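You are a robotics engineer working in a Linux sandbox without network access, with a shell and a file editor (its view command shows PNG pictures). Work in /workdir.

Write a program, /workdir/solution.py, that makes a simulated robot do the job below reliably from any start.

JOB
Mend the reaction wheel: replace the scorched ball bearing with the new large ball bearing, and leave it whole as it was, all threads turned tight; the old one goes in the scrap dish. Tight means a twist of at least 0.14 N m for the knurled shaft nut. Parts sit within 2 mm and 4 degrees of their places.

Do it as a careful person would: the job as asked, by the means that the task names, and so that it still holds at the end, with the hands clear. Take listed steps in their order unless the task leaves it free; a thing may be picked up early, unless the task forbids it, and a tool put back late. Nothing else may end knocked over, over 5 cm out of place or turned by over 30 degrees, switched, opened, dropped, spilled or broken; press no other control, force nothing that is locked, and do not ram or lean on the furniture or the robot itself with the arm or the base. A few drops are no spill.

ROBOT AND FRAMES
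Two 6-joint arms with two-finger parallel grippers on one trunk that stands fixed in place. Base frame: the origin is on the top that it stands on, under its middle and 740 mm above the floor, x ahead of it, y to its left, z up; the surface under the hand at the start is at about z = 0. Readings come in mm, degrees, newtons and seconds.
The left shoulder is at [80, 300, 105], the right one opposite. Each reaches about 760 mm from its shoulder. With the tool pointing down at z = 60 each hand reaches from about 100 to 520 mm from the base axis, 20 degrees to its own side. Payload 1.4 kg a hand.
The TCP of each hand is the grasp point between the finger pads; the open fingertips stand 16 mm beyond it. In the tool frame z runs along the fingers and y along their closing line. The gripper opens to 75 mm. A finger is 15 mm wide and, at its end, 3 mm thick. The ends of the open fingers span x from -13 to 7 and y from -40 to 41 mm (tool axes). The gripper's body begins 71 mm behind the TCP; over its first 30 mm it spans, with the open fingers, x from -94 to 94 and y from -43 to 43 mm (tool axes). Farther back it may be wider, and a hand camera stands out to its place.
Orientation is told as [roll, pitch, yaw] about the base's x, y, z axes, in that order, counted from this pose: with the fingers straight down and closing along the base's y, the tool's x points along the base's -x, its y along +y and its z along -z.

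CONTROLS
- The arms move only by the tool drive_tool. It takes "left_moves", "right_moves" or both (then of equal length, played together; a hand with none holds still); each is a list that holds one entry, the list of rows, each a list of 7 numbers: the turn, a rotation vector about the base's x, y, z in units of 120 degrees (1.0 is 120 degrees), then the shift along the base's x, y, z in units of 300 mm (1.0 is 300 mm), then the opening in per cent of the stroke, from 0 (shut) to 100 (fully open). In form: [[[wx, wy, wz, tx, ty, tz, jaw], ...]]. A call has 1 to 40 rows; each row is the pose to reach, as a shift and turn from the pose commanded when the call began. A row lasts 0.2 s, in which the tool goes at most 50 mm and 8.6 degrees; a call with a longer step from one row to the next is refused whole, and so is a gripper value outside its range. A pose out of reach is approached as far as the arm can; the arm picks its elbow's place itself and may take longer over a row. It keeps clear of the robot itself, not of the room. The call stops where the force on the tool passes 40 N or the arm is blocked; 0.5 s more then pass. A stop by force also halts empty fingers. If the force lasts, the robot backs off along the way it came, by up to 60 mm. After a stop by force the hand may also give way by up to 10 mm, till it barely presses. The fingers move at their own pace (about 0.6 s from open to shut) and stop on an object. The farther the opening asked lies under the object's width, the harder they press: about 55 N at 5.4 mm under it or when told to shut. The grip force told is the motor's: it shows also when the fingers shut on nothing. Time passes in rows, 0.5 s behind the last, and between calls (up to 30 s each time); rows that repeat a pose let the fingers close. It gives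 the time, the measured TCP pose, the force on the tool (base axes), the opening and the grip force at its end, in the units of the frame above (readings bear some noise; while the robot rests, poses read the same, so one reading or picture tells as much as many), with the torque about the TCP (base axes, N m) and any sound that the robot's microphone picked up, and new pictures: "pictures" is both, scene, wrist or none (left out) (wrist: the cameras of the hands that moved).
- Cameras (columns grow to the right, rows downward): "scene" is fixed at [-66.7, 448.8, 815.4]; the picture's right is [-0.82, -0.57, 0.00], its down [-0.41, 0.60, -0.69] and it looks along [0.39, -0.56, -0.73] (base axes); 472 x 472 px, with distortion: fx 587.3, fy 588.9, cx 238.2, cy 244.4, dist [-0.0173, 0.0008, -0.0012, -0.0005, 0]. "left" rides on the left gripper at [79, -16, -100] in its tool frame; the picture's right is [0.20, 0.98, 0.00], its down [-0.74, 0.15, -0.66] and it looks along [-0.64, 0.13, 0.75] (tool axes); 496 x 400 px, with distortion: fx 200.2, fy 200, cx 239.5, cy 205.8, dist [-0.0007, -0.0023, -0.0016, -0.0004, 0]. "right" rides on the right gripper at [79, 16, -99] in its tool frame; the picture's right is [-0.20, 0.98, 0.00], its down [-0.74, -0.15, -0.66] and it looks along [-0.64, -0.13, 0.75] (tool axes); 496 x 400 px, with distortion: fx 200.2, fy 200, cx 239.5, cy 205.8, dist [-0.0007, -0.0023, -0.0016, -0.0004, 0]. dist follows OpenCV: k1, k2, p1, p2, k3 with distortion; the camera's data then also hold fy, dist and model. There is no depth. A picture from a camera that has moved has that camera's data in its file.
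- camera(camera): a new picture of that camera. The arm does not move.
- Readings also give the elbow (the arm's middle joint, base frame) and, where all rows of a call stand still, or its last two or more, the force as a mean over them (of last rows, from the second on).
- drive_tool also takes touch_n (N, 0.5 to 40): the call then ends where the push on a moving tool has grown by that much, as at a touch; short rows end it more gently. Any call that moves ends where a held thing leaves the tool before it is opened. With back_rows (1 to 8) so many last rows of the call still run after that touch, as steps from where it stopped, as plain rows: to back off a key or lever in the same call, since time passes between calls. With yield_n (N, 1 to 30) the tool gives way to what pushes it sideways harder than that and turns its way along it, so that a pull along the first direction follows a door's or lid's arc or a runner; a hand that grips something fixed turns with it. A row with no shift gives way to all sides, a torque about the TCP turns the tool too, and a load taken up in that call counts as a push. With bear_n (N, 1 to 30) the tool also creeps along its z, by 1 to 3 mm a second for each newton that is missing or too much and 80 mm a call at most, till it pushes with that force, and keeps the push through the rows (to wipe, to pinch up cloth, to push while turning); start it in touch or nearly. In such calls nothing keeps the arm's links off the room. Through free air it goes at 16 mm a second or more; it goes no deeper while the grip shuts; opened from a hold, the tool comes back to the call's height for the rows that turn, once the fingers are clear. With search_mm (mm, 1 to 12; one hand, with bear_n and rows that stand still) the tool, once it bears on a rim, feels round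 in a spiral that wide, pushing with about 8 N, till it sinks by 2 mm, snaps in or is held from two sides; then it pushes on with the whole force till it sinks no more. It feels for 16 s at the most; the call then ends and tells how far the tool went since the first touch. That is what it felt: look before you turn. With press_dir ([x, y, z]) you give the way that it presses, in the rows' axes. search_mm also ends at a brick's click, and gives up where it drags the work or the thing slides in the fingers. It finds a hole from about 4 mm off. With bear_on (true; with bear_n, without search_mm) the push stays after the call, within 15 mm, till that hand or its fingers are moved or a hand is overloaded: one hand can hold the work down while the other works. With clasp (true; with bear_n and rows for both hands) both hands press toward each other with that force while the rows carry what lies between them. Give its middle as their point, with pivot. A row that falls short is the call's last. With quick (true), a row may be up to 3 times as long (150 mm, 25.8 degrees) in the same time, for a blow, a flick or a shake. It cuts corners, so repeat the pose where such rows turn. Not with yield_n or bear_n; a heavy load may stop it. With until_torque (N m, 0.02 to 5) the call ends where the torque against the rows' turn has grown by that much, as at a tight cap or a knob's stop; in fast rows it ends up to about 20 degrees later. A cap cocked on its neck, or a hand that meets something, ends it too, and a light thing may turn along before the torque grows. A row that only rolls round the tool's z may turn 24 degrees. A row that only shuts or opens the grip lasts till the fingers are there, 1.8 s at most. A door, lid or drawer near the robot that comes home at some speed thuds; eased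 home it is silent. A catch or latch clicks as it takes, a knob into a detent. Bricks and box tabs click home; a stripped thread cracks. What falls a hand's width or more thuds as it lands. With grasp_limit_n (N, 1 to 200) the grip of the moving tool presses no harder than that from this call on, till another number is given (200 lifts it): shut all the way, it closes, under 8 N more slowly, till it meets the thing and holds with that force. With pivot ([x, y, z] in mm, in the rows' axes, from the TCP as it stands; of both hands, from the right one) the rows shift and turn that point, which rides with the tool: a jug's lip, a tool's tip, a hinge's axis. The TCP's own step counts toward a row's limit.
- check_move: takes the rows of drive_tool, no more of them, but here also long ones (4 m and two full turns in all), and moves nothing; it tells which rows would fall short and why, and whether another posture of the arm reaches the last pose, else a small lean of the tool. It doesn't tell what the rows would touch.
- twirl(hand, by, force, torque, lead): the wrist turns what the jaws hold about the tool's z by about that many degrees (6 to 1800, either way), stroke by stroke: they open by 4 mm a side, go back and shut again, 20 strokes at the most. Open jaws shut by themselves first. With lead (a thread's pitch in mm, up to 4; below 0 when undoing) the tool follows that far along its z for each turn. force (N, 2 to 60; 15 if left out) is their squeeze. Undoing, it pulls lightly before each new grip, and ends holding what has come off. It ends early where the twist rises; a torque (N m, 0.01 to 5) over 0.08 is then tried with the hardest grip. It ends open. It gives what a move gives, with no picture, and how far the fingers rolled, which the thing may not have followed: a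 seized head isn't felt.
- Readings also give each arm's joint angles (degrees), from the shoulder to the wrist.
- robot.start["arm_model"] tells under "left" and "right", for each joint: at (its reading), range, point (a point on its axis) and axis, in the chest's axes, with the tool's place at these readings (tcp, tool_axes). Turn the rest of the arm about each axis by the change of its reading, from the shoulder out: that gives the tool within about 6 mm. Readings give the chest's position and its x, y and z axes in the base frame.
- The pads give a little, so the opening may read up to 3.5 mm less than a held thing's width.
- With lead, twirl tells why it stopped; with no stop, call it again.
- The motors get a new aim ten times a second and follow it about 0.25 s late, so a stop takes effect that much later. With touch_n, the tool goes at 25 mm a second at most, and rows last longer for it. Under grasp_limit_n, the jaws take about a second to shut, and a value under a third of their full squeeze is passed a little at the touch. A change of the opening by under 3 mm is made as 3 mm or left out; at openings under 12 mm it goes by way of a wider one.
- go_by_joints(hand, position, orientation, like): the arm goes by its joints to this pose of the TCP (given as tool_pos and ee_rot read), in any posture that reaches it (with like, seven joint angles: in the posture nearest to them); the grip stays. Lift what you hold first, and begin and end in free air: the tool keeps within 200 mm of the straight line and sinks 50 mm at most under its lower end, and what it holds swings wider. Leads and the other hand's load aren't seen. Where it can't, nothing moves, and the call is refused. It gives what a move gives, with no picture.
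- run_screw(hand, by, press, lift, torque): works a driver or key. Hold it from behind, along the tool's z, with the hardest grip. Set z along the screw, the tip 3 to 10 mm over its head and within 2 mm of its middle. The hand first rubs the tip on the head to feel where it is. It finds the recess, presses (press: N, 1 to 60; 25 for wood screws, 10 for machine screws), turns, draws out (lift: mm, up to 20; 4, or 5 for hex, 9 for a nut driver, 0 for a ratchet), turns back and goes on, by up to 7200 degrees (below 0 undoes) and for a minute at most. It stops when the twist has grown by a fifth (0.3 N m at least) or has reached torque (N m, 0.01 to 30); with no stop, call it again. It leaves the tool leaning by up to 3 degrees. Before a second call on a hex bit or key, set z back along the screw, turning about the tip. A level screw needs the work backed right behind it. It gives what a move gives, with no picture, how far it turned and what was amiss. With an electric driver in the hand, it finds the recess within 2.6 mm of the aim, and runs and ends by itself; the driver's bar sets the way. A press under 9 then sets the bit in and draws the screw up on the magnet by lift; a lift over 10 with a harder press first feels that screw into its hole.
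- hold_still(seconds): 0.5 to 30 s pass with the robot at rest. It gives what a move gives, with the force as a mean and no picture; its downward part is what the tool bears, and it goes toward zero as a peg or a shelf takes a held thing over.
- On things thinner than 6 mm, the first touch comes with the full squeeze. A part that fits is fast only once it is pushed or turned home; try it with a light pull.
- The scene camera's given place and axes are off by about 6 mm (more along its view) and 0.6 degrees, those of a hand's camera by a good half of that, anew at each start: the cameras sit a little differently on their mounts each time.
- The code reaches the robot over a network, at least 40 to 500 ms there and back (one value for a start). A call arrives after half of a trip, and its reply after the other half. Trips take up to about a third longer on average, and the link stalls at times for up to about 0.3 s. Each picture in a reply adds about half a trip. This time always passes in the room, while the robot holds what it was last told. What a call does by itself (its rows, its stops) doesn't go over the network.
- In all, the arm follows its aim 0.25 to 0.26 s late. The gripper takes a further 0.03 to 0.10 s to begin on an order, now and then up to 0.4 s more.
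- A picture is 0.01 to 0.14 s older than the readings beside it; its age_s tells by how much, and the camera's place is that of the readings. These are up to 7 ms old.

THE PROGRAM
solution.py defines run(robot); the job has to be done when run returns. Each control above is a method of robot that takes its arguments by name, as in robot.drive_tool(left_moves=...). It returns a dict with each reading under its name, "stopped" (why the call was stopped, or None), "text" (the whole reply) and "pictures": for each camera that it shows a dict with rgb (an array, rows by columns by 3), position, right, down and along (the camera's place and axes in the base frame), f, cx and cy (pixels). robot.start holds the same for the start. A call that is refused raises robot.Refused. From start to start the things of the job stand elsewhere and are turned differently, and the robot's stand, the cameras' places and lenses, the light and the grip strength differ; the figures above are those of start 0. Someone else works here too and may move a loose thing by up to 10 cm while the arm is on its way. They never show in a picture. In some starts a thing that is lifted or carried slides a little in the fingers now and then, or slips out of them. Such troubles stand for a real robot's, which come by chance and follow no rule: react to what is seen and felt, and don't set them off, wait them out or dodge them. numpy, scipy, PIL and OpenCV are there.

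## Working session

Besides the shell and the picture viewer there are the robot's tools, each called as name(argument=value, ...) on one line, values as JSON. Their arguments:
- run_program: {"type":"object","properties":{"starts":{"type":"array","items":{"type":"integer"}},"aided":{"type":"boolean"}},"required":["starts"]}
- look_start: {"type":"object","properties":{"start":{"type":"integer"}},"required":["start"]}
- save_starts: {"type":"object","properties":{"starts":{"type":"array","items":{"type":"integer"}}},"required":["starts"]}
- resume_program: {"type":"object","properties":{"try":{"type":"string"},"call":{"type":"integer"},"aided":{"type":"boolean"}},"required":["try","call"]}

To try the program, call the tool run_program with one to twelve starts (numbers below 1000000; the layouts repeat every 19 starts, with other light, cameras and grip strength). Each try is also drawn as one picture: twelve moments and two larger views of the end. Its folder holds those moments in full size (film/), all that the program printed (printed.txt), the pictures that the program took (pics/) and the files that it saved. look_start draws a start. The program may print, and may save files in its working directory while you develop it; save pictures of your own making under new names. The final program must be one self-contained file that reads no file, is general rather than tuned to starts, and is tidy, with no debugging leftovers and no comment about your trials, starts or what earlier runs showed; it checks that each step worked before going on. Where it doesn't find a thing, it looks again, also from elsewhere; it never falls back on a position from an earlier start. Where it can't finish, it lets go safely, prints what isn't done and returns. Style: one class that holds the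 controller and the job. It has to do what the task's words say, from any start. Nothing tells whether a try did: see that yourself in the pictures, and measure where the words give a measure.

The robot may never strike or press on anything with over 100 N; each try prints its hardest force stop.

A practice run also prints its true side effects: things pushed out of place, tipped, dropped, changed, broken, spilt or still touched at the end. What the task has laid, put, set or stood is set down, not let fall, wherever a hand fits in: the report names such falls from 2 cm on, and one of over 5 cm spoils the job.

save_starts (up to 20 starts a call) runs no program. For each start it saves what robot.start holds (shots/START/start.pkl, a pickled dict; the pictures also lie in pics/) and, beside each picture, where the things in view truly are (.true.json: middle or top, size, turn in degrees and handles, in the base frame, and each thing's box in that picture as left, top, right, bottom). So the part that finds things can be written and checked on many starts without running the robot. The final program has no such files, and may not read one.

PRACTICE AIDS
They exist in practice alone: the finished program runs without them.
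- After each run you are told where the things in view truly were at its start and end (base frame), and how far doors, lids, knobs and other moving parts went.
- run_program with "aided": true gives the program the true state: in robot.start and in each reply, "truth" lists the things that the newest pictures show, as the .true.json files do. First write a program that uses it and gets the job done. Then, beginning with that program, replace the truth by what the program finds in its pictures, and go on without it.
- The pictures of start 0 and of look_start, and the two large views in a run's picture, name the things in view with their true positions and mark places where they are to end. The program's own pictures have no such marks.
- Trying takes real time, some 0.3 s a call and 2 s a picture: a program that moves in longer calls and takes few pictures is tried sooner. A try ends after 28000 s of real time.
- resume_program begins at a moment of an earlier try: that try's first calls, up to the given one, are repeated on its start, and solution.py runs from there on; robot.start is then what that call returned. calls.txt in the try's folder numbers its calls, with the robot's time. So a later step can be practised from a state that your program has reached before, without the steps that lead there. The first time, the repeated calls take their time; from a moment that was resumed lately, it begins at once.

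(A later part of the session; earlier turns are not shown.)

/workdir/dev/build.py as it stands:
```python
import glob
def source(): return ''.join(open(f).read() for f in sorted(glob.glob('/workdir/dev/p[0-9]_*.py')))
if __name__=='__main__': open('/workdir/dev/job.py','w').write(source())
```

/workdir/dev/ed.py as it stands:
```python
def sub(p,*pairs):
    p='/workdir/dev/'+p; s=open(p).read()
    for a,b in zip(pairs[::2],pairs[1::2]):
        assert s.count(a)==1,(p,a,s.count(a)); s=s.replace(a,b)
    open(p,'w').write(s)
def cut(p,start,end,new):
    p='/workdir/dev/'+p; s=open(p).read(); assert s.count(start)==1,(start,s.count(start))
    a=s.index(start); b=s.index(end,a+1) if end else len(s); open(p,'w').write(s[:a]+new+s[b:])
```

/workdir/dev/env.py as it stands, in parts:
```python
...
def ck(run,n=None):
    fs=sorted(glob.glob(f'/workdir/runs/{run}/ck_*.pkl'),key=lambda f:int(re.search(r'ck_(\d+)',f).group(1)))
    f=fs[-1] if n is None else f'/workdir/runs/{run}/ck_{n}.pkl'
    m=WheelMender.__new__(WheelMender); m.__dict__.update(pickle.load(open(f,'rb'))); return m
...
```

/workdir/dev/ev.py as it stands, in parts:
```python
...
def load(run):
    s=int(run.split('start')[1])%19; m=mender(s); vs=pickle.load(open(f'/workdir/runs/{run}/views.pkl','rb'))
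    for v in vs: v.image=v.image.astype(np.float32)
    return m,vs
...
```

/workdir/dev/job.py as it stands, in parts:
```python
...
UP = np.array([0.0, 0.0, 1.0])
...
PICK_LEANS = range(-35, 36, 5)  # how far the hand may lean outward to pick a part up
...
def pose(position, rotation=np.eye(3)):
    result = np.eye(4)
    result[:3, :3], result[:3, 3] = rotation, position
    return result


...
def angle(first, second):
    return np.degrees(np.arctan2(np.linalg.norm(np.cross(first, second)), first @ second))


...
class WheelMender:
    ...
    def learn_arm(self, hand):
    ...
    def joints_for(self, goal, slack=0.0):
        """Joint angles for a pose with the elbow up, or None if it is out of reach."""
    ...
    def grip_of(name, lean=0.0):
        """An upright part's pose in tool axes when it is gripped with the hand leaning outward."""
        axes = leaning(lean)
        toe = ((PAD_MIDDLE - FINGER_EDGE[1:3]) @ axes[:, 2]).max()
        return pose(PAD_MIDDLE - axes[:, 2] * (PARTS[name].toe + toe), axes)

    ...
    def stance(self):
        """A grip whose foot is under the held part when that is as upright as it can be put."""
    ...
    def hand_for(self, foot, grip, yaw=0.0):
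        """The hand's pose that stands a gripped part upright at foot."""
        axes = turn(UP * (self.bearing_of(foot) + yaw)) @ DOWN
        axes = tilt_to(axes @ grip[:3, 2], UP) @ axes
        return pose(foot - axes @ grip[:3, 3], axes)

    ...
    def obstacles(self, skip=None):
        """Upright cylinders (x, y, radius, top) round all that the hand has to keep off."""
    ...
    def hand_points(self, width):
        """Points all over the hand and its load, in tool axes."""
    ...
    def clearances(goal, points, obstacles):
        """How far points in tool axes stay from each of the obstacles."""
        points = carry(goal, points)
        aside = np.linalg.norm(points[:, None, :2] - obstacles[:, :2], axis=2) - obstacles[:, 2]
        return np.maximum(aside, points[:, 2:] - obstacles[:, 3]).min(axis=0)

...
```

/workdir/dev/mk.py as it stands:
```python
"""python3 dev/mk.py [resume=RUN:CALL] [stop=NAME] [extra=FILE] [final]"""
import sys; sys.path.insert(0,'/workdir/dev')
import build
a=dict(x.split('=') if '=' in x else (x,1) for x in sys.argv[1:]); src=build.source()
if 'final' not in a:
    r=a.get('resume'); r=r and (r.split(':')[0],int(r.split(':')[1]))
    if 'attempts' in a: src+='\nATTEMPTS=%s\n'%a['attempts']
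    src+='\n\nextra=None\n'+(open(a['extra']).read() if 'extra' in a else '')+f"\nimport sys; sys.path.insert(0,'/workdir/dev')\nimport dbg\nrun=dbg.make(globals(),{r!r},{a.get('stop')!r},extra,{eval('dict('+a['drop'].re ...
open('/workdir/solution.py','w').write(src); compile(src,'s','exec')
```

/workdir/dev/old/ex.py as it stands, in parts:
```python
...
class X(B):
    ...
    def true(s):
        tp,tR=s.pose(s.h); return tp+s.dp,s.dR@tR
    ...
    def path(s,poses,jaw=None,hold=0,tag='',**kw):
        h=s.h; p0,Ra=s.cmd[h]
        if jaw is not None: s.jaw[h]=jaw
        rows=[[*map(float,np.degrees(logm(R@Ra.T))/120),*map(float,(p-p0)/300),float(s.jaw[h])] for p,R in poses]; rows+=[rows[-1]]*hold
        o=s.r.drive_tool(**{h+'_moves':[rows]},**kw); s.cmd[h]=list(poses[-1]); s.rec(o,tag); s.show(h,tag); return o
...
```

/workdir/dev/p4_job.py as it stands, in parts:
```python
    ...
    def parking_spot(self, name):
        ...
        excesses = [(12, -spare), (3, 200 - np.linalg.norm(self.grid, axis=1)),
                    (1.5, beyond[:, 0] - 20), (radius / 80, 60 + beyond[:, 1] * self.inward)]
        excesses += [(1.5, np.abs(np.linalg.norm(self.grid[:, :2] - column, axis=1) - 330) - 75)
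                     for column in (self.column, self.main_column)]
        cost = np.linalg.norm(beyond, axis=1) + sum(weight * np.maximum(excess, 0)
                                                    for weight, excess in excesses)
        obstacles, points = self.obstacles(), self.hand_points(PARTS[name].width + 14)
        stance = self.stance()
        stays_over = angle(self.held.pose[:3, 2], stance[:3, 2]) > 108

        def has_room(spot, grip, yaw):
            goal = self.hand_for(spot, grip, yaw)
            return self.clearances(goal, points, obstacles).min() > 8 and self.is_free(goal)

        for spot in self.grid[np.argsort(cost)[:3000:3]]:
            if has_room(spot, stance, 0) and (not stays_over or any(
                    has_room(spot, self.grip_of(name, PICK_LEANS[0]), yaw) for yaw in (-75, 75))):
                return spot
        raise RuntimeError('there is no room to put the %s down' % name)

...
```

```bash
cd /workdir/dev; python3 - <<'EOF'
from ed import *
sub('p4_job.py','''        stays_over = angle(self.held.pose[:3, 2], stance[:3, 2]) > 108
''','''        tilt = angle(self.held.pose[:3, 2], stance[:3, 2])
        # A part that won't land upright needs room for one of these leans and yaws, to be turned on.
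        regrips = [(-35, -75), (-35, 75)] if tilt > 108 else [(-15, 0)] * int(tilt > 25)
''',
'''        for spot in self.grid[np.argsort(cost)[:3000:3]]:
            if has_room(spot, stance, 0) and (not stays_over or any(
                    has_room(spot, self.grip_of(name, PICK_LEANS[0]), yaw) for yaw in (-75, 75))):
                return spot
''','''        for needs, spot in product((regrips, []), self.grid[np.argsort(cost)[:3000:3]]):
            if has_room(spot, stance, 0) and (not needs or any(
                    has_room(spot, self.grip_of(name, lean), yaw) for lean, yaw in needs)):
                return spot
''')
sub('p4_job.py',"        # A part that won't land upright needs room for one of these leans and yaws, to be turned on.\n","        # A part that won't land upright needs room for one of these leans and yaws afterwards.\n")
EOF
cd ..; python3 dev/mk.py resume=055_start147:201
```

```text
(no output)
```

resume_program(try="055_start147", call=201, aided=true)

```text
start 147: the program ran to its end; ended at 677 s after 146 calls; force stops 0; side effects: none; picture: runs/056_start147/film.png
truly, at the start (base frame, mm): large ball bearing middle [86.0, 70.0, 5.0], turned 171.0 degrees; wheel cover middle [220.0, 130.0, 61.0], turned -90.0 degrees; scrap dish inside top [257.0, -41.0, 4.0], turned -104.0 degrees; leaflet middle [438.0, 131.0, 133.0], turned -93.0 degrees; scrap dish middle [257.0, -41.0, 11.0], turned -104.0 degrees
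truly, at the end (base frame, mm): wheel cover middle [220.0, 130.0, 61.0], turned -89.0 degrees; scorched ball bearing middle [257.0, -41.0, 9.0], turned -104.0 degrees; scrap dish inside top [256.0, -41.0, 4.0], turned -104.0 degrees; scrap dish middle [256.0, -41.0, 11.0], turned -104.0 degrees; leaflet middle [438.0, 131.0, 133.0], turned -93.0 degrees; metal wrist band middle [147.0, -670.0, 30.0], turned -90.0 degrees; metal wrist band middle [147.0, -812.0, 30.0], turned -60.0 degrees
truly, parts that move: wrist band tester test button slides from 0 (shut) to 5 (open) mm: -0 at the start, -0 to -0 on the way, -0 at the end
## hold nut yaw -45 lean 35
## inspect nut 219-225 at [-28 380] est [-30 374 8] tilt 179 true [-25 370 7] tilt 180
## hold nut yaw 60 lean -35
## inspect nut 244-250 at [-26 381] est [-23 373 16] tilt 90 true [-17 369 14] tilt 90
## hold nut yaw -2 lean -20
## inspect nut 267-273 at [-30 377] est [-41 371 8] tilt 1 true [-36 368 7] tilt 0
The wheel is mended.
   TRUTH large bal [0 0] z26 tilt0 | wheel cov [0 0] z18 tilt0 | scrap dis [36 -171] z0 tilt0 | flywheel [0 0] z27 tilt0 | small bal [0 0] z54 tilt0 | knurled s [0 0] z65 tilt0 | scorched  [37 -171] z4 tilt0
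```

```bash
cd /workdir; python3 dev/mk.py final; cp solution.py dev/final_057.py; awk 'length>100{print FILENAME": "FNR}' solution.py; wc -l solution.py; grep -n "import\|open(\|truth\|dbg" solution.py; python3 -m pyflakes solution.py 2>&1 | head; grep -c "^class " solution.py
```

```text
1765 solution.py
6:from copy import copy
7:from functools import partial
8:from itertools import product
9:from types import SimpleNamespace
11:import cv2
12:import numpy as np
13:from scipy import linalg, ndimage
14:from scipy.spatial.transform import Rotation
python3.13: No module named pyflakes
1
```

run_program(starts=[400,401,402,403,404,405,406,407,408,409,410,411])

```text
start 400: the program ran to its end; ended at 292 s after 142 calls; force stops 0; side effects: none; picture: runs/057_start400/film.png
truly, at the start (base frame, mm): large ball bearing middle [108.0, -43.0, 5.0], turned 98.0 degrees; wheel cover middle [170.0, 80.0, 61.0], turned -90.0 degrees; scrap dish inside top [220.0, -210.0, 4.0], turned -90.0 degrees; scrap dish middle [220.0, -210.0, 11.0], turned -90.0 degrees; leaflet middle [474.0, -15.0, 133.0], turned -78.0 degrees
truly, at the end (base frame, mm): large ball bearing middle [53.0, -120.0, 5.0], turned 97.0 degrees; knurled shaft nut middle [205.0, -53.0, 7.0], turned -165.0 degrees; wheel cover middle [318.0, 261.0, 43.0], turned -36.0 degrees; scorched ball bearing middle [222.0, -210.0, 9.0], turned -99.0 degrees; scrap dish inside top [220.0, -210.0, 4.0], turned -90.0 degrees; scrap dish middle [220.0, -210.0, 11.0], turned -90.0 degrees; metal wrist band middle [97.0, -720.0, 30.0], turned -90.0 degrees; leaflet middle [474.0, -15.0, 133.0], turned -78.0 degrees
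truly, parts that move: wrist band tester test button slides from 0 (shut) to 5 (open) mm: -0 at the start, -0 to -0 on the way, -0 at the end
Trying again, as a move was cut short: left hand out of reach, approached as far as the arm can.
Trying again, as a move was cut short: left hand out of reach, approached as far as the arm can.
Trying again, as a move was cut short: left hand out of reach, approached as far as the arm can.
Trying again, as a move was cut short: left hand out of reach, approached as far as the arm can.
Trying again, as a move was cut short: left hand out of reach, approached as far as the arm can.
Trying again, as a move was cut short: left hand out of reach, approached as far as the arm can.
Stopped, as a move was cut short: left hand out of reach, approached as far as the arm can. Not done: fit the new bearing, fit the flywheel, fit the small bearing, tighten the nut, fit the cover, see that the old bearing is still in the dish.
The hand is not clear, as a move was cut short: left hand out of reach, approached as far as the arm can.

start 401: the program ran to its end; ended at 554 s after 273 calls; force stops 0; side effects: none; picture: runs/057_start401/film.png
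truly, at the start (base frame, mm): large ball bearing middle [137.0, -141.0, 5.0], turned -111.0 degrees; wheel cover middle [220.0, 30.0, 61.0], turned -90.0 degrees; scrap dish inside top [270.0, -260.0, 4.0], turned -90.0 degrees; scrap dish middle [270.0, -260.0, 11.0], turned -90.0 degrees; leaflet middle [510.0, -56.0, 133.0], turned -74.0 degrees
truly, at the end (base frame, mm): wheel cover middle [220.0, 30.0, 61.0], turned -90.0 degrees; scorched ball bearing middle [268.0, -261.0, 9.0], turned -104.0 degrees; scrap dish inside top [270.0, -260.0, 4.0], turned -90.0 degrees; scrap dish middle [270.0, -260.0, 11.0], turned -90.0 degrees; leaflet middle [510.0, -56.0, 133.0], turned -74.0 degrees; metal wrist band middle [147.0, -770.0, 30.0], turned -90.0 degrees
truly, parts that move: wrist band tester test button slides from 0 (shut) to 5 (open) mm: -0 at the start, -0 to -0 on the way, -0 at the end
Trying again, as the nut slipped out of the fingers.
The wheel is mended.

start 402: the program ran to its end; ended at 442 s after 202 calls; force stops 0; side effects: none; picture: runs/057_start402/film.png
truly, at the start (base frame, mm): large ball bearing middle [280.0, -59.0, 5.0], turned 163.0 degrees; wheel cover middle [270.0, 80.0, 61.0], turned -90.0 degrees; scrap dish inside top [320.0, -210.0, 4.0], turned -90.0 degrees; scrap dish middle [320.0, -210.0, 11.0], turned -90.0 degrees; leaflet middle [489.0, -29.0, 133.0], turned -88.0 degrees
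truly, at the end (base frame, mm): wheel cover middle [270.0, 80.0, 61.0], turned -89.0 degrees; scorched ball bearing middle [321.0, -216.0, 9.0], turned -108.0 degrees; scrap dish inside top [320.0, -210.0, 4.0], turned -90.0 degrees; scrap dish middle [320.0, -210.0, 11.0], turned -90.0 degrees; leaflet middle [489.0, -29.0, 133.0], turned -88.0 degrees; metal wrist band middle [197.0, -720.0, 30.0], turned -90.0 degrees; wrist band tester test button middle [347.0, -835.0, 83.0], slid to -0.0 (shut 0.0, open 5.0); metal wrist band middle [197.0, -862.0, 30.0], turned -60.0 degrees
truly, parts that move: wrist band tester test button slides from 0 (shut) to 5 (open) mm: -0 at the start, -0 to -0 on the way, -0 at the end
The wheel is mended.

start 403: the program ran to its end; ended at 435 s after 210 calls; force stops 0; side effects: none; picture: runs/057_start403/film.png
truly, at the start (base frame, mm): large ball bearing middle [53.0, 124.0, 5.0], turned -17.0 degrees; wheel cover middle [270.0, 180.0, 61.0], turned -90.0 degrees; scrap dish inside top [320.0, -110.0, 4.0], turned -90.0 degrees; leaflet middle [539.0, 178.0, 133.0], turned -94.0 degrees; scrap dish middle [320.0, -110.0, 11.0], turned -90.0 degrees
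truly, at the end (base frame, mm): wheel cover middle [270.0, 180.0, 61.0], turned -91.0 degrees; scorched ball bearing middle [323.0, -110.0, 9.0], turned -117.0 degrees; scrap dish inside top [319.0, -111.0, 4.0], turned -90.0 degrees; scrap dish middle [319.0, -111.0, 11.0], turned -90.0 degrees; metal wrist band middle [197.0, -620.0, 30.0], turned -90.0 degrees; wrist band tester test button middle [347.0, -735.0, 83.0], slid to -0.0 (shut 0.0, open 5.0); metal wrist band middle [197.0, -762.0, 30.0], turned -60.0 degrees; leaflet middle [539.0, 178.0, 133.0], turned -94.0 degrees
truly, parts that move: wrist band tester test button slides from 0 (shut) to 5 (open) mm: -0 at the start, -0 to -0 on the way, -0 at the end
The wheel is mended.

start 404: the program ran to its end; ended at 427 s after 208 calls; force stops 0; side effects: none; picture: runs/057_start404/film.png
truly, at the start (base frame, mm): large ball bearing middle [99.0, -89.0, 5.0], turned 141.0 degrees; wheel cover middle [270.0, 80.0, 61.0], turned -90.0 degrees; scrap dish inside top [320.0, -210.0, 4.0], turned -90.0 degrees; scrap dish middle [320.0, -210.0, 11.0], turned -90.0 degrees; leaflet middle [539.0, 74.0, 133.0], turned -80.0 degrees
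truly, at the end (base frame, mm): wheel cover middle [270.0, 80.0, 61.0], turned -91.0 degrees; scorched ball bearing middle [320.0, -208.0, 9.0], turned -108.0 degrees; scrap dish inside top [320.0, -210.0, 4.0], turned -90.0 degrees; scrap dish middle [320.0, -210.0, 11.0], turned -90.0 degrees; metal wrist band middle [197.0, -720.0, 30.0], turned -90.0 degrees; leaflet middle [539.0, 74.0, 133.0], turned -80.0 degrees; wrist band tester test button middle [347.0, -835.0, 83.0], slid to -0.0 (shut 0.0, open 5.0); metal wrist band middle [197.0, -862.0, 30.0], turned -60.0 degrees
truly, parts that move: wrist band tester test button slides from 0 (shut) to 5 (open) mm: -0 at the start, -0 to -0 on the way, -0 at the end
The wheel is mended.

start 405: the program ran to its end; ended at 503 s after 225 calls; force stops 0; side effects: none; picture: runs/057_start405/film.png
truly, at the start (base frame, mm): large ball bearing middle [121.0, -24.0, 5.0], turned 176.0 degrees; wheel cover middle [270.0, 80.0, 61.0], turned -90.0 degrees; scrap dish inside top [320.0, -210.0, 4.0], turned -90.0 degrees; scrap dish middle [320.0, -210.0, 11.0], turned -90.0 degrees; leaflet middle [506.0, -50.0, 133.0], turned -92.0 degrees
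truly, at the end (base frame, mm): wheel cover middle [270.0, 80.0, 61.0], turned -91.0 degrees; scorched ball bearing middle [320.0, -207.0, 9.0], turned -105.0 degrees; scrap dish inside top [320.0, -210.0, 4.0], turned -90.0 degrees; scrap dish middle [320.0, -210.0, 11.0], turned -90.0 degrees; leaflet middle [506.0, -50.0, 133.0], turned -92.0 degrees; metal wrist band middle [197.0, -720.0, 30.0], turned -90.0 degrees; wrist band tester test button middle [347.0, -835.0, 83.0], slid to -0.0 (shut 0.0, open 5.0); metal wrist band middle [197.0, -862.0, 30.0], turned -60.0 degrees
truly, parts that move: wrist band tester test button slides from 0 (shut) to 5 (open) mm: -0 at the start, -0 to -0 on the way, -0 at the end
Trying again, as the new bearing slipped out of the fingers.
The wheel is mended.

start 406: the program ran to its end; ended at 448 s after 209 calls; force stops 0; side effects: none; picture: runs/057_start406/film.png
truly, at the start (base frame, mm): large ball bearing middle [165.0, -135.0, 5.0], turned 97.0 degrees; wheel cover middle [220.0, 80.0, 61.0], turned -90.0 degrees; scrap dish inside top [270.0, -210.0, 4.0], turned -90.0 degrees; scrap dish middle [270.0, -210.0, 11.0], turned -90.0 degrees; leaflet middle [470.0, -38.0, 133.0], turned -79.0 degrees
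truly, at the end (base frame, mm): wheel cover middle [220.0, 80.0, 61.0], turned -90.0 degrees; scorched ball bearing middle [272.0, -212.0, 9.0], turned -105.0 degrees; scrap dish inside top [270.0, -210.0, 4.0], turned -90.0 degrees; scrap dish middle [270.0, -210.0, 11.0], turned -90.0 degrees; leaflet middle [470.0, -38.0, 133.0], turned -79.0 degrees; metal wrist band middle [147.0, -720.0, 30.0], turned -90.0 degrees; metal wrist band middle [147.0, -862.0, 30.0], turned -60.0 degrees
truly, parts that move: wrist band tester test button slides from 0 (shut) to 5 (open) mm: -0 at the start, -0 to -0 on the way, -0 at the end
The wheel is mended.

start 407: the program ran to its end; ended at 451 s after 215 calls; force stops 1, the hardest at 42 N; side effects: none; picture: runs/057_start407/film.png
truly, at the start (base frame, mm): large ball bearing middle [361.0, -66.0, 5.0], turned 98.0 degrees; wheel cover middle [270.0, 80.0, 61.0], turned -90.0 degrees; scrap dish inside top [320.0, -210.0, 4.0], turned -90.0 degrees; scrap dish middle [320.0, -210.0, 11.0], turned -90.0 degrees; leaflet middle [539.0, 156.0, 133.0], turned -91.0 degrees
truly, at the end (base frame, mm): wheel cover middle [270.0, 80.0, 61.0], turned -81.0 degrees; scorched ball bearing middle [321.0, -214.0, 9.0], turned -108.0 degrees; scrap dish inside top [320.0, -210.0, 4.0], turned -90.0 degrees; scrap dish middle [320.0, -210.0, 11.0], turned -90.0 degrees; metal wrist band middle [197.0, -720.0, 30.0], turned -90.0 degrees; wrist band tester test button middle [347.0, -835.0, 83.0], slid to -0.0 (shut 0.0, open 5.0); leaflet middle [539.0, 156.0, 133.0], turned -91.0 degrees; metal wrist band middle [197.0, -862.0, 30.0], turned -60.0 degrees
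truly, parts that move: wrist band tester test button slides from 0 (shut) to 5 (open) mm: -0 at the start, -0 to -0 on the way, -0 at the end
The wheel is mended.

start 408: the program ran to its end; ended at 435 s after 214 calls; force stops 0; side effects: none; picture: runs/057_start408/film.png
truly, at the start (base frame, mm): large ball bearing middle [212.0, -89.0, 5.0], turned -63.0 degrees; wheel cover middle [170.0, 80.0, 61.0], turned -90.0 degrees; scrap dish inside top [220.0, -210.0, 4.0], turned -90.0 degrees; scrap dish middle [220.0, -210.0, 11.0], turned -90.0 degrees; leaflet middle [395.0, -40.0, 133.0], turned -84.0 degrees
truly, at the end (base frame, mm): wheel cover middle [170.0, 80.0, 61.0], turned -91.0 degrees; scorched ball bearing middle [222.0, -210.0, 9.0], turned -99.0 degrees; scrap dish inside top [221.0, -210.0, 4.0], turned -90.0 degrees; scrap dish middle [221.0, -210.0, 11.0], turned -90.0 degrees; leaflet middle [395.0, -40.0, 133.0], turned -84.0 degrees; metal wrist band middle [97.0, -720.0, 30.0], turned -90.0 degrees; metal wrist band middle [97.0, -862.0, 30.0], turned -60.0 degrees
truly, parts that move: wrist band tester test button slides from 0 (shut) to 5 (open) mm: -0 at the start, -0 to -0 on the way, -0 at the end
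The wheel is mended.

start 409: the program ran to its end; ended at 553 s after 229 calls; force stops 0; side effects: none; picture: runs/057_start409/film.png
truly, at the start (base frame, mm): large ball bearing middle [194.0, -114.0, 5.0], turned 148.0 degrees; wheel cover middle [270.0, 30.0, 61.0], turned -90.0 degrees; scrap dish inside top [292.0, -178.0, 4.0], turned -87.0 degrees; scrap dish middle [292.0, -178.0, 11.0], turned -87.0 degrees; leaflet middle [556.0, 86.0, 133.0], turned -85.0 degrees
truly, at the end (base frame, mm): wheel cover middle [270.0, 30.0, 61.0], turned -88.0 degrees; scorched ball bearing middle [296.0, -179.0, 9.0], turned -103.0 degrees; scrap dish inside top [292.0, -178.0, 4.0], turned -87.0 degrees; scrap dish middle [292.0, -178.0, 11.0], turned -87.0 degrees; metal wrist band middle [197.0, -770.0, 30.0], turned -90.0 degrees; leaflet middle [556.0, 86.0, 133.0], turned -85.0 degrees
The wheel is mended.

start 410: the program ran to its end; ended at 460 s after 215 calls; force stops 0; side effects: none; picture: runs/057_start410/film.png
truly, at the start (base frame, mm): large ball bearing middle [73.0, 106.0, 5.0], turned 106.0 degrees; wheel cover middle [270.0, 180.0, 61.0], turned -90.0 degrees; scrap dish inside top [247.0, -61.0, 4.0], turned -8.0 degrees; leaflet middle [555.0, 79.0, 133.0], turned -95.0 degrees; scrap dish middle [247.0, -61.0, 11.0], turned -8.0 degrees
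truly, at the end (base frame, mm): wheel cover middle [270.0, 180.0, 61.0], turned -90.0 degrees; scorched ball bearing middle [246.0, -61.0, 9.0], turned -122.0 degrees; scrap dish inside top [244.0, -62.0, 4.0], turned -8.0 degrees; scrap dish middle [244.0, -62.0, 11.0], turned -8.0 degrees; metal wrist band middle [197.0, -620.0, 30.0], turned -90.0 degrees; wrist band tester test button middle [347.0, -735.0, 83.0], slid to -0.0 (shut 0.0, open 5.0); metal wrist band middle [197.0, -762.0, 30.0], turned -60.0 degrees; leaflet middle [555.0, 79.0, 133.0], turned -95.0 degrees
truly, parts that move: wrist band tester test button slides from 0 (shut) to 5 (open) mm: -0 at the start, -0 to -0 on the way, -0 at the end
The wheel is mended.

start 411: the program ran to its end; ended at 492 s after 217 calls; force stops 0; side effects: none; picture: runs/057_start411/film.png
truly, at the start (base frame, mm): large ball bearing middle [78.0, -52.0, 5.0], turned -161.0 degrees; wheel cover middle [220.0, 130.0, 61.0], turned -90.0 degrees; scrap dish middle [270.0, -160.0, 11.0], turned -90.0 degrees; leaflet middle [489.0, 147.0, 133.0], turned -82.0 degrees
truly, at the end (base frame, mm): wheel cover middle [220.0, 130.0, 61.0], turned -90.0 degrees; scorched ball bearing middle [273.0, -162.0, 9.0], turned -109.0 degrees; scrap dish inside top [270.0, -160.0, 4.0], turned -90.0 degrees; scrap dish middle [270.0, -160.0, 11.0], turned -90.0 degrees; metal wrist band middle [147.0, -670.0, 30.0], turned -90.0 degrees; leaflet middle [489.0, 147.0, 133.0], turned -82.0 degrees; metal wrist band middle [147.0, -812.0, 30.0], turned -60.0 degrees
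truly, parts that move: wrist band tester test button slides from 0 (shut) to 5 (open) mm: -0 at the start, -0 to -0 on the way, -0 at the end
The wheel is mended.
```

View /workdir/runs/057_start400/film.png

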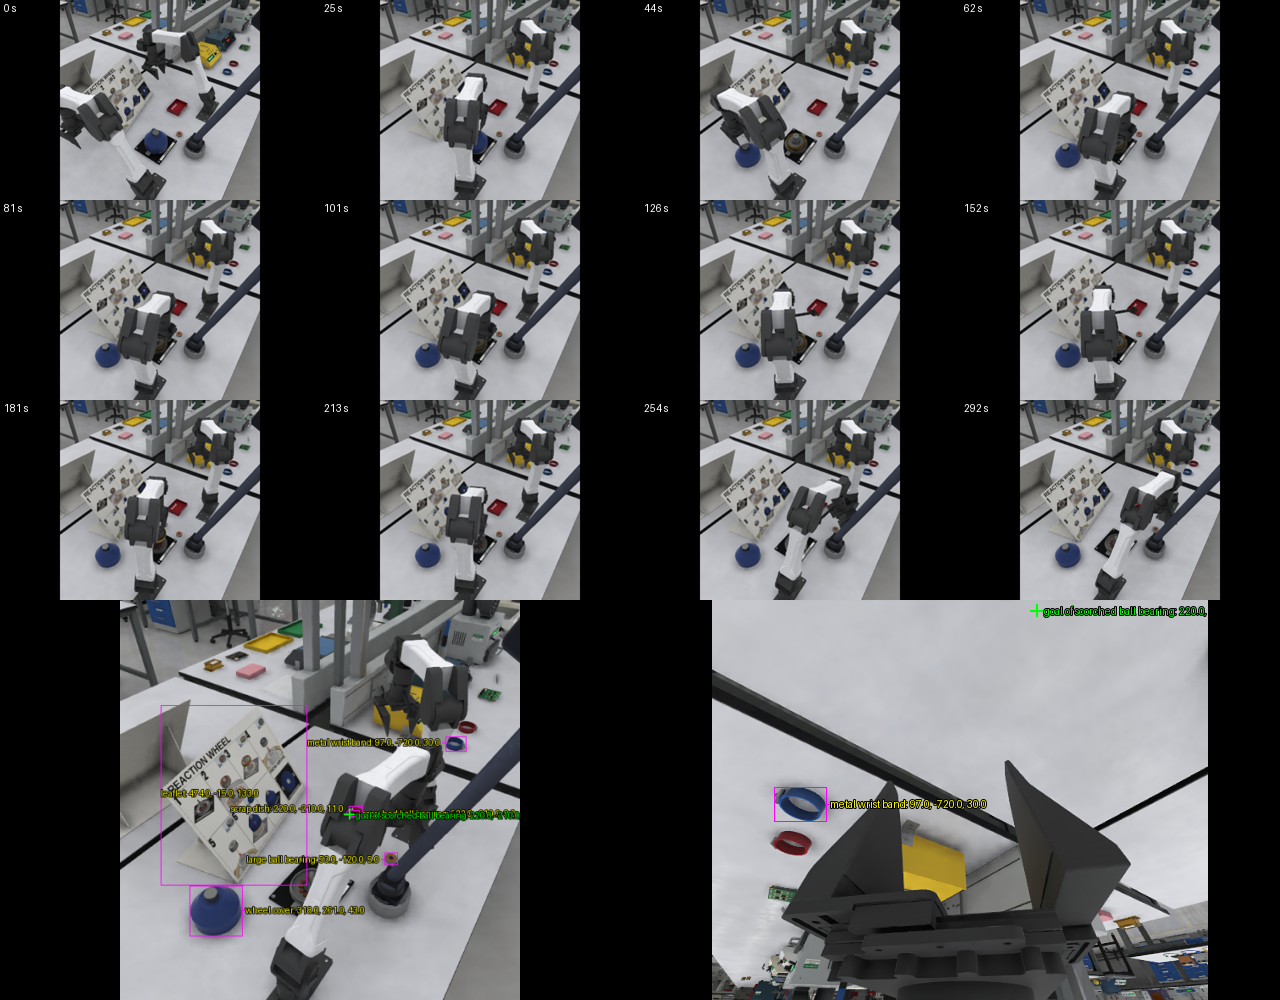

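```bash
cd /workdir; tail -60 runs/057_start400/calls.txt | cut -c1-200; ls runs/057_start400 ; ls runs/057_start400/pics | tail -20; grep -n -i "stop\|force" runs/057_start407/calls.txt | head
```

```text
83 211.5 s drive_tool
84 212.9 s drive_tool
85 214.3 s drive_tool
86 216.0 s drive_tool
87 220.5 s drive_tool
88 223.0 s drive_tool
89 224.2 s drive_tool
90 225.7 s drive_tool
91 227.1 s check_move
92 230.7 s drive_tool
93 231.2 s check_move
94 233.0 s drive_tool
95 233.9 s check_move
96 241.0 s drive_tool
97 241.5 s check_move
98 245.6 s drive_tool
99 246.4 s check_move
100 249.2 s drive_tool
101 250.0 s check_move
102 253.5 s drive_tool
103 254.0 s check_move
104 254.4 s check_move
105 261.9 s drive_tool
106 263.5 s check_move
107 263.9 s check_move
108 264.2 s check_move
109 264.6 s check_move
110 265.0 s check_move
111 265.4 s check_move
112 265.8 s check_move
113 266.1 s check_move
114 266.4 s check_move
115 266.8 s check_move
116 267.1 s check_move
117 267.4 s check_move
118 267.7 s check_move
119 268.1 s check_move
120 268.5 s check_move
121 268.8 s check_move
122 269.1 s check_move
123 269.4 s check_move
124 269.8 s check_move
125 270.1 s check_move
126 270.4 s check_move
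127 270.8 s check_move
128 275.4 s drive_tool
129 276.6 s drive_tool
130 277.7 s drive_tool
131 279.1 s drive_tool
132 280.2 s drive_tool
133 281.4 s drive_tool
134 282.5 s drive_tool
135 283.6 s drive_tool
136 284.7 s drive_tool
137 285.9 s drive_tool
138 287.0 s drive_tool
139 288.2 s drive_tool
140 289.3 s drive_tool
141 290.6 s drive_tool
142 291.7 s drive_tool
calls.txt
film
film.png
pics
printed.txt
solution.py
129_left.json
129_left.png
131_left.json
131_left.png
135_left.json
135_left.png
161_left.json
161_left.png
163_left.json
163_left.png
165_left.json
165_left.png
168_left.json
168_left.png
170_left.json
170_left.png
172_left.json
172_left.png
174_left.json
174_left.png
```

```bash
cd /workdir; python3 dev/mk.py
```

```text
(no output)
```

run_program(starts=[400,407], aided=true)

```text
start 400: the program ran to its end; ended at 544 s after 229 calls; force stops 0; side effects: none; picture: runs/058_start400/film.png
truly, at the start (base frame, mm): large ball bearing middle [108.0, -43.0, 5.0], turned 98.0 degrees; wheel cover middle [170.0, 80.0, 61.0], turned -90.0 degrees; scrap dish inside top [220.0, -210.0, 4.0], turned -90.0 degrees; scrap dish middle [220.0, -210.0, 11.0], turned -90.0 degrees; leaflet middle [474.0, -15.0, 133.0], turned -78.0 degrees
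truly, at the end (base frame, mm): wheel cover middle [170.0, 80.0, 61.0], turned -91.0 degrees; scorched ball bearing middle [223.0, -212.0, 9.0], turned -99.0 degrees; scrap dish inside top [220.0, -210.0, 4.0], turned -90.0 degrees; scrap dish middle [220.0, -210.0, 11.0], turned -90.0 degrees; leaflet middle [474.0, -15.0, 133.0], turned -78.0 degrees; metal wrist band middle [97.0, -720.0, 30.0], turned -90.0 degrees
truly, parts that move: wrist band tester test button slides from 0 (shut) to 5 (open) mm: -0 at the start, -0 to -0 on the way, -0 at the end
Trying again, as the cover slipped out of the fingers.
== recover: checkpoint 196 t=476 bia
## inspect cover 199-205 at [114 156] est [114 157 42] tilt 1 true [111 157 43] tilt 0
The wheel is mended.
   TRUTH large bal [0 0] z26 tilt0 | wheel cov [0 0] z18 tilt0 | scrap dis [50 -290] z0 tilt0 | flywheel [0 0] z27 tilt0 | small bal [0 0] z54 tilt0 | knurled s [0 0] z65 tilt0 | scorched  [53 -292] z4 tilt0

start 407: the program ran to its end; ended at 460 s after 218 calls; force stops 0; side effects: none; picture: runs/058_start407/film.png
truly, at the start (base frame, mm): large ball bearing middle [361.0, -66.0, 5.0], turned 98.0 degrees; wheel cover middle [270.0, 80.0, 61.0], turned -90.0 degrees; scrap dish inside top [320.0, -210.0, 4.0], turned -90.0 degrees; scrap dish middle [320.0, -210.0, 11.0], turned -90.0 degrees; leaflet middle [539.0, 156.0, 133.0], turned -91.0 degrees
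truly, at the end (base frame, mm): wheel cover middle [270.0, 80.0, 61.0], turned -90.0 degrees; scorched ball bearing middle [321.0, -209.0, 9.0], turned -106.0 degrees; scrap dish inside top [320.0, -210.0, 4.0], turned -90.0 degrees; scrap dish middle [320.0, -210.0, 11.0], turned -90.0 degrees; metal wrist band middle [197.0, -720.0, 30.0], turned -90.0 degrees; wrist band tester test button middle [347.0, -835.0, 83.0], slid to -0.0 (shut 0.0, open 5.0); metal wrist band middle [197.0, -862.0, 30.0], turned -60.0 degrees; leaflet middle [539.0, 156.0, 133.0], turned -91.0 degrees
truly, parts that move: wrist band tester test button slides from 0 (shut) to 5 (open) mm: -0 at the start, -0 to -0 on the way, -0 at the end
## inspect new bearing 6-18 at [0 1] est [91 -149 5] tilt 0 true [91 -146 5] tilt 0
The wheel is mended.
   TRUTH large bal [0 0] z26 tilt0 | wheel cov [0 0] z18 tilt0 | scrap dis [50 -290] z0 tilt0 | flywheel [0 0] z27 tilt0 | small bal [0 0] z54 tilt0 | knurled s [0 0] z65 tilt0 | scorched  [51 -289] z4 tilt0
```

```bash
cd /workdir; cat > /tmp/h.py <<'EOF'
import sys; sys.path.insert(0,'/workdir/dev')
from env import *
import multiprocessing as mp
def job(hand):
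    m=ck('058_start400',6); m.learn_arm(hand); m.error[18:]=[900,0,0]; m.places={}; m.wall=[]; m.stack={}
    ob=m.obstacles(); pts=m.hand_points(52); out={}
    for x in range(-60,201,20):
        for y in range(-240,241,20):
            foot=np.array([x,y,0.]); opts=[]
            if np.hypot(x,y)<62: continue
            for lean in range(-35,36,10):
                g=m.grip_of('new bearing',lean)
                for yaw in range(-105,106,15):
                    G=m.hand_for(foot,g,yaw); opts.append((m.clearances(G,pts,ob).min(),lean,yaw,G))
            opts.sort(key=lambda o:-o[0])
            for c,lean,yaw,G in opts:
                if c<-10: break
                if m.joints_for(G) is not None and m.joints_for(pose(UP*30)@G) is not None: out[x,y]=c; break
    return out
with mp.Pool(2) as P: L,R=P.map(job,['left','right'])
for name,M in (('left',L),('right',R)):
    print(name,'   '+' '.join(f'{y:4d}' for y in range(240,-241,-20)))
    for x in range(200,-61,-20): print(f'{x:7d} '+' '.join('   .' if (x,y) not in M else f'{min(M[x,y],99):4.0f}' for y in range(240,-241,-20)))
EOF
time python3 /tmp/h.py; cat dev/ex_move.py dev/x_help.py; python3 - <<'EOF'
import json,glob
for s in range(19):
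    t=json.load(open(sorted(glob.glob(f'/workdir/shots/{s}/pics/*scene.true.json'))[0]))
    t=t if isinstance(t,list) else t.get('things',t)
    print(s,[(x['name'][:7],x.get('centre',x.get('middle'))) for x in t if x['name'][:5] in('large','scrap') or x['name']=='wheel cover'])
EOF
```

```text
left     240  220  200  180  160  140  120  100   80   60   40   20    0  -20  -40  -60  -80 -100 -120 -140 -160 -180 -200 -220 -240
    200   53   62   73   85   99   99   99   99   99   99   99   99   99   99   99   99   99   99   99   99   96   83   72   52   36
    180   35   45   57   70   85   99   99   99   99   99   99   96   93   92   92   94   97   99   99   95   81   69   54   44   26
    160   17   29   42   57   73   89   99   99   93   85   78   76   75   74   74   76   79   90   92   88   70   53   40   28   13
    140    1   14   29   45   62   79   85   86   75   66   60   55   55   55   56   58   61   74   83   75   58   44   28   11    3
    120    .    1   17   35   53   66   75   69   59   55   51   48   48   48   48   51   55   59   74   68   53   33   14    3    .
    100    .  -10    8   27   41   60   66   55   50   48   42   37   34   37   40   43   48   48   62   57   41   24    8   -6    .
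     80    .    .    3   18   37   56   56   48   38   31   24   18   16   17   21   25   34   41   54   59   39   22    5    .    .
     60    .    .   -2   16   35   55   47   35   23   19   12    3    .   -2    3    8   22   34   46   55   35   16   -3    .    .
     40    .    .   -1   18   37   50   41   29   14   11    .    .    .    .    .   -6   12   29   41   53   39   17   -2    .    .
     20    .  -10    5   22   41   51   35   23    5    3    .    .    .    .    .    .    4   24   35   44   37   16   -1   -6    .
      0    .    1   14   30   47   49   38   21    9    .    .    .    .    .    .    .    2   22   34   43   39   25   14    3    .
    -20    1   14   29   39   56   50   40   23   18    3    .    .    .    .    .    .    4   21   29   46   47   35   28   11    3
    -40   17   29   42   51   65   55   48   32   19   12    .    .    .    .    .   -5   12   25   37   52   59   51   40   28   13
    -60   35   45   57   65   73   66   54   48   33   19   10    3    .   -7   -6    7   22   34   46   63   67   69   54   44   26
right     240  220  200  180  160  140  120  100   80   60   40   20    0  -20  -40  -60  -80 -100 -120 -140 -160 -180 -200 -220 -240
    200   35   52   69   81   96   99   99   99   99   99   99   99   99   99   99   99   99   99   99   99   98   85   72   62   53
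    180   26   39   54   69   81   95   99   99   96   94   92   92   93   96   99   99   99   99   99   99   85   70   57   45   35
    160   12   28   40   52   70   88   92   87   78   76   74   74   75   76   78   85   93   99   99   89   72   57   42   28   17
    140    3   11   28   44   58   74   77   70   60   58   56   55   55   55   60   66   74   85   85   79   62   45   28   14    0
    120    .    3   14   33   53   68   63   54   55   50   48   48   48   48   51   55   57   66   75   66   53   35   17    0    .
    100    .   -6    8   24   41   55   52   48   48   43   39   37   34   37   40   43   48   54   66   59   41   27    8    .    .
     80    .    .    5   22   36   54   41   41   34   25   21   17   15   18   19   26   33   42   56   56   37   18    2    .    .
     60    .    .   -7   12   27   49   37   34   20    8    3   -2    .    3   12   19   23   34   46   55   35   16   -3    .    .
     40    .    .    .    7   36   43   34   29   12   -8    .    .    .    .    .   12   13   26   40   50   37   17   -2    .    .
     20    .   -6   -1   16   37   42   32   23    4    .    .    .    .    .    .    3    5   11   31   51   41   22    5    .    .
      0    .    3   14   24   39   43   28   22    2    .    .    .    .    .    .    .   10   22   34   50   47   30   13    0    .
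    -20    3   11   28   35   46   46   27   21    4    .    .    .    .    .    .    3   18   24   40   50   56   39   28   14    0
    -40   12   28   40   51   54   47   37   25   11   -6    .    .    .    .    .   12   19   28   42   54   65   51   42   28   17
    -60   26   39   54   69   65   54   46   29   21    7   -8   -7    .   -2   10   19   26   40   50   66   73   64   57   45   35
_set_down=WheelMender.set_down
def _moved_down(s):
    name=s.held.name; done=s.__dict__.setdefault('moved',[])
    if name in done: return _set_down(s)
    done.append(name); part=PARTS[name]; spot=s.parking_spot(name); stance=s.stance()
    ob=s.obstacles(); pts=s.hand_points(part.width+14); c=[]
    wall=np.array(s.wall)
    for r in (60,80,100):
        for p in spot+circle(0,r,24):
            if (np.linalg.norm(ob[:,:2]-p[:2],axis=1)-ob[:,2]).min()>part.radius+8 and not s.on_jig(p,part.radius+6):
                key={'robot':min(np.linalg.norm(p[:2]-s.column)-20,np.linalg.norm(p[:2])),'crowd':np.sort(np.linalg.norm(ob[:,:2]-p[:2],axis=1)-ob[:,2]+1000*(ob[:,3]<50))[0]}[MODE]
                c.append((key,p))
    for _,p in sorted(c,key=lambda x:x[0]):
        for yaw in (0,-40,40,-80,80):
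            g=s.hand_for(p,stance,yaw)
            if s.clearances(g,pts,ob).min()>3 and s.is_free(g) and s.is_free(s.reach(p+UP*16,stance,yaw)): break
        else: continue
        print('## moving',name,(spot-s.jig[:3,3])[:2].round(),'->',(p-s.jig[:3,3])[:2].round(),'yaw',yaw,'col %.0f mast %.0f'%(np.linalg.norm(p[:2]-s.column),np.linalg.norm(p[:2])))
        s.travel(p+UP*16,stance,yaw); s.look()
        s.go(s.reach(p,stance,yaw),speed=30,free=False,push=-part.weight-1)
        s.places[name]=pose(p); s.release(); s.rise(part.top-part.toe+16); s.__dict__.setdefault('fake',{})[name]=pose(spot); return
    _set_down(s)
WheelMender.set_down=_moved_down
_fetch=WheelMender.fetch
def _fetch2(s,name):
    if name in getattr(s,'fake',{}): s.places[name]=s.fake.pop(name)
    _fetch(s,name)
WheelMender.fetch=_fetch2
def extra(m):
    m.ask_other_hand('nut')
extra.only=1
0 [('large b', [182.0, -40.0, 5.0]), ('wheel c', [270.0, 80.0, 61.0]), ('scrap d', None), ('scrap d', [320.0, -210.0, 11.0])]
1 [('large b', [108.0, -43.0, 5.0]), ('wheel c', [170.0, 80.0, 61.0]), ('scrap d', None), ('scrap d', [220.0, -210.0, 11.0])]
2 [('large b', [137.0, -141.0, 5.0]), ('wheel c', [220.0, 30.0, 61.0]), ('scrap d', None), ('scrap d', [270.0, -260.0, 11.0])]
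3 [('large b', [280.0, -59.0, 5.0]), ('wheel c', [270.0, 80.0, 61.0]), ('scrap d', None), ('scrap d', [320.0, -210.0, 11.0])]
4 [('large b', [53.0, 124.0, 5.0]), ('wheel c', [270.0, 180.0, 61.0]), ('scrap d', None), ('scrap d', [320.0, -110.0, 11.0])]
5 [('large b', [99.0, -89.0, 5.0]), ('wheel c', [270.0, 80.0, 61.0]), ('scrap d', None), ('scrap d', [320.0, -210.0, 11.0])]
6 [('large b', [121.0, -24.0, 5.0]), ('wheel c', [270.0, 80.0, 61.0]), ('scrap d', None), ('scrap d', [320.0, -210.0, 11.0])]
7 [('large b', [165.0, -135.0, 5.0]), ('wheel c', [220.0, 80.0, 61.0]), ('scrap d', None), ('scrap d', [270.0, -210.0, 11.0])]
8 [('large b', [361.0, -66.0, 5.0]), ('wheel c', [270.0, 80.0, 61.0]), ('scrap d', None), ('scrap d', [320.0, -210.0, 11.0])]
9 [('large b', [212.0, -89.0, 5.0]), ('wheel c', [170.0, 80.0, 61.0]), ('scrap d', None), ('scrap d', [220.0, -210.0, 11.0])]
10 [('large b', [194.0, -114.0, 5.0]), ('wheel c', [270.0, 30.0, 61.0]), ('scrap d', None), ('scrap d', [292.0, -178.0, 11.0])]
11 [('large b', [73.0, 106.0, 5.0]), ('wheel c', [270.0, 180.0, 61.0]), ('scrap d', None), ('scrap d', [247.0, -61.0, 11.0])]
12 [('large b', [78.0, -52.0, 5.0]), ('wheel c', [220.0, 130.0, 61.0]), ('scrap d', None), ('scrap d', [270.0, -160.0, 11.0])]
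13 [('large b', [89.0, -87.0, 5.0]), ('wheel c', [270.0, 80.0, 61.0]), ('scrap d', None), ('scrap d', [320.0, -210.0, 11.0])]
14 [('large b', [86.0, 70.0, 5.0]), ('wheel c', [220.0, 130.0, 61.0]), ('scrap d', None), ('scrap d', [257.0, -41.0, 11.0])]
15 [('large b', [326.0, -56.0, 5.0]), ('wheel c', [270.0, 80.0, 61.0]), ('scrap d', None), ('scrap d', [173.0, -166.0, 11.0])]
16 [('large b', [128.0, 80.0, 5.0]), ('wheel c', [270.0, 80.0, 61.0]), ('scrap d', None), ('scrap d', [291.0, -94.0, 11.0])]
17 [('large b', [129.0, 48.0, 5.0]), ('wheel c', [270.0, 80.0, 61.0]), ('scrap d', None), ('scrap d', [298.0, -102.0, 11.0])]
18 [('large b', [126.0, 196.0, 5.0]), ('wheel c', [270.0, 180.0, 61.0]), ('scrap d', None), ('scrap d', [276.0, -7.0, 11.0])]
real	0m15.482s
user	0m29.287s
sys	0m0.102s
```

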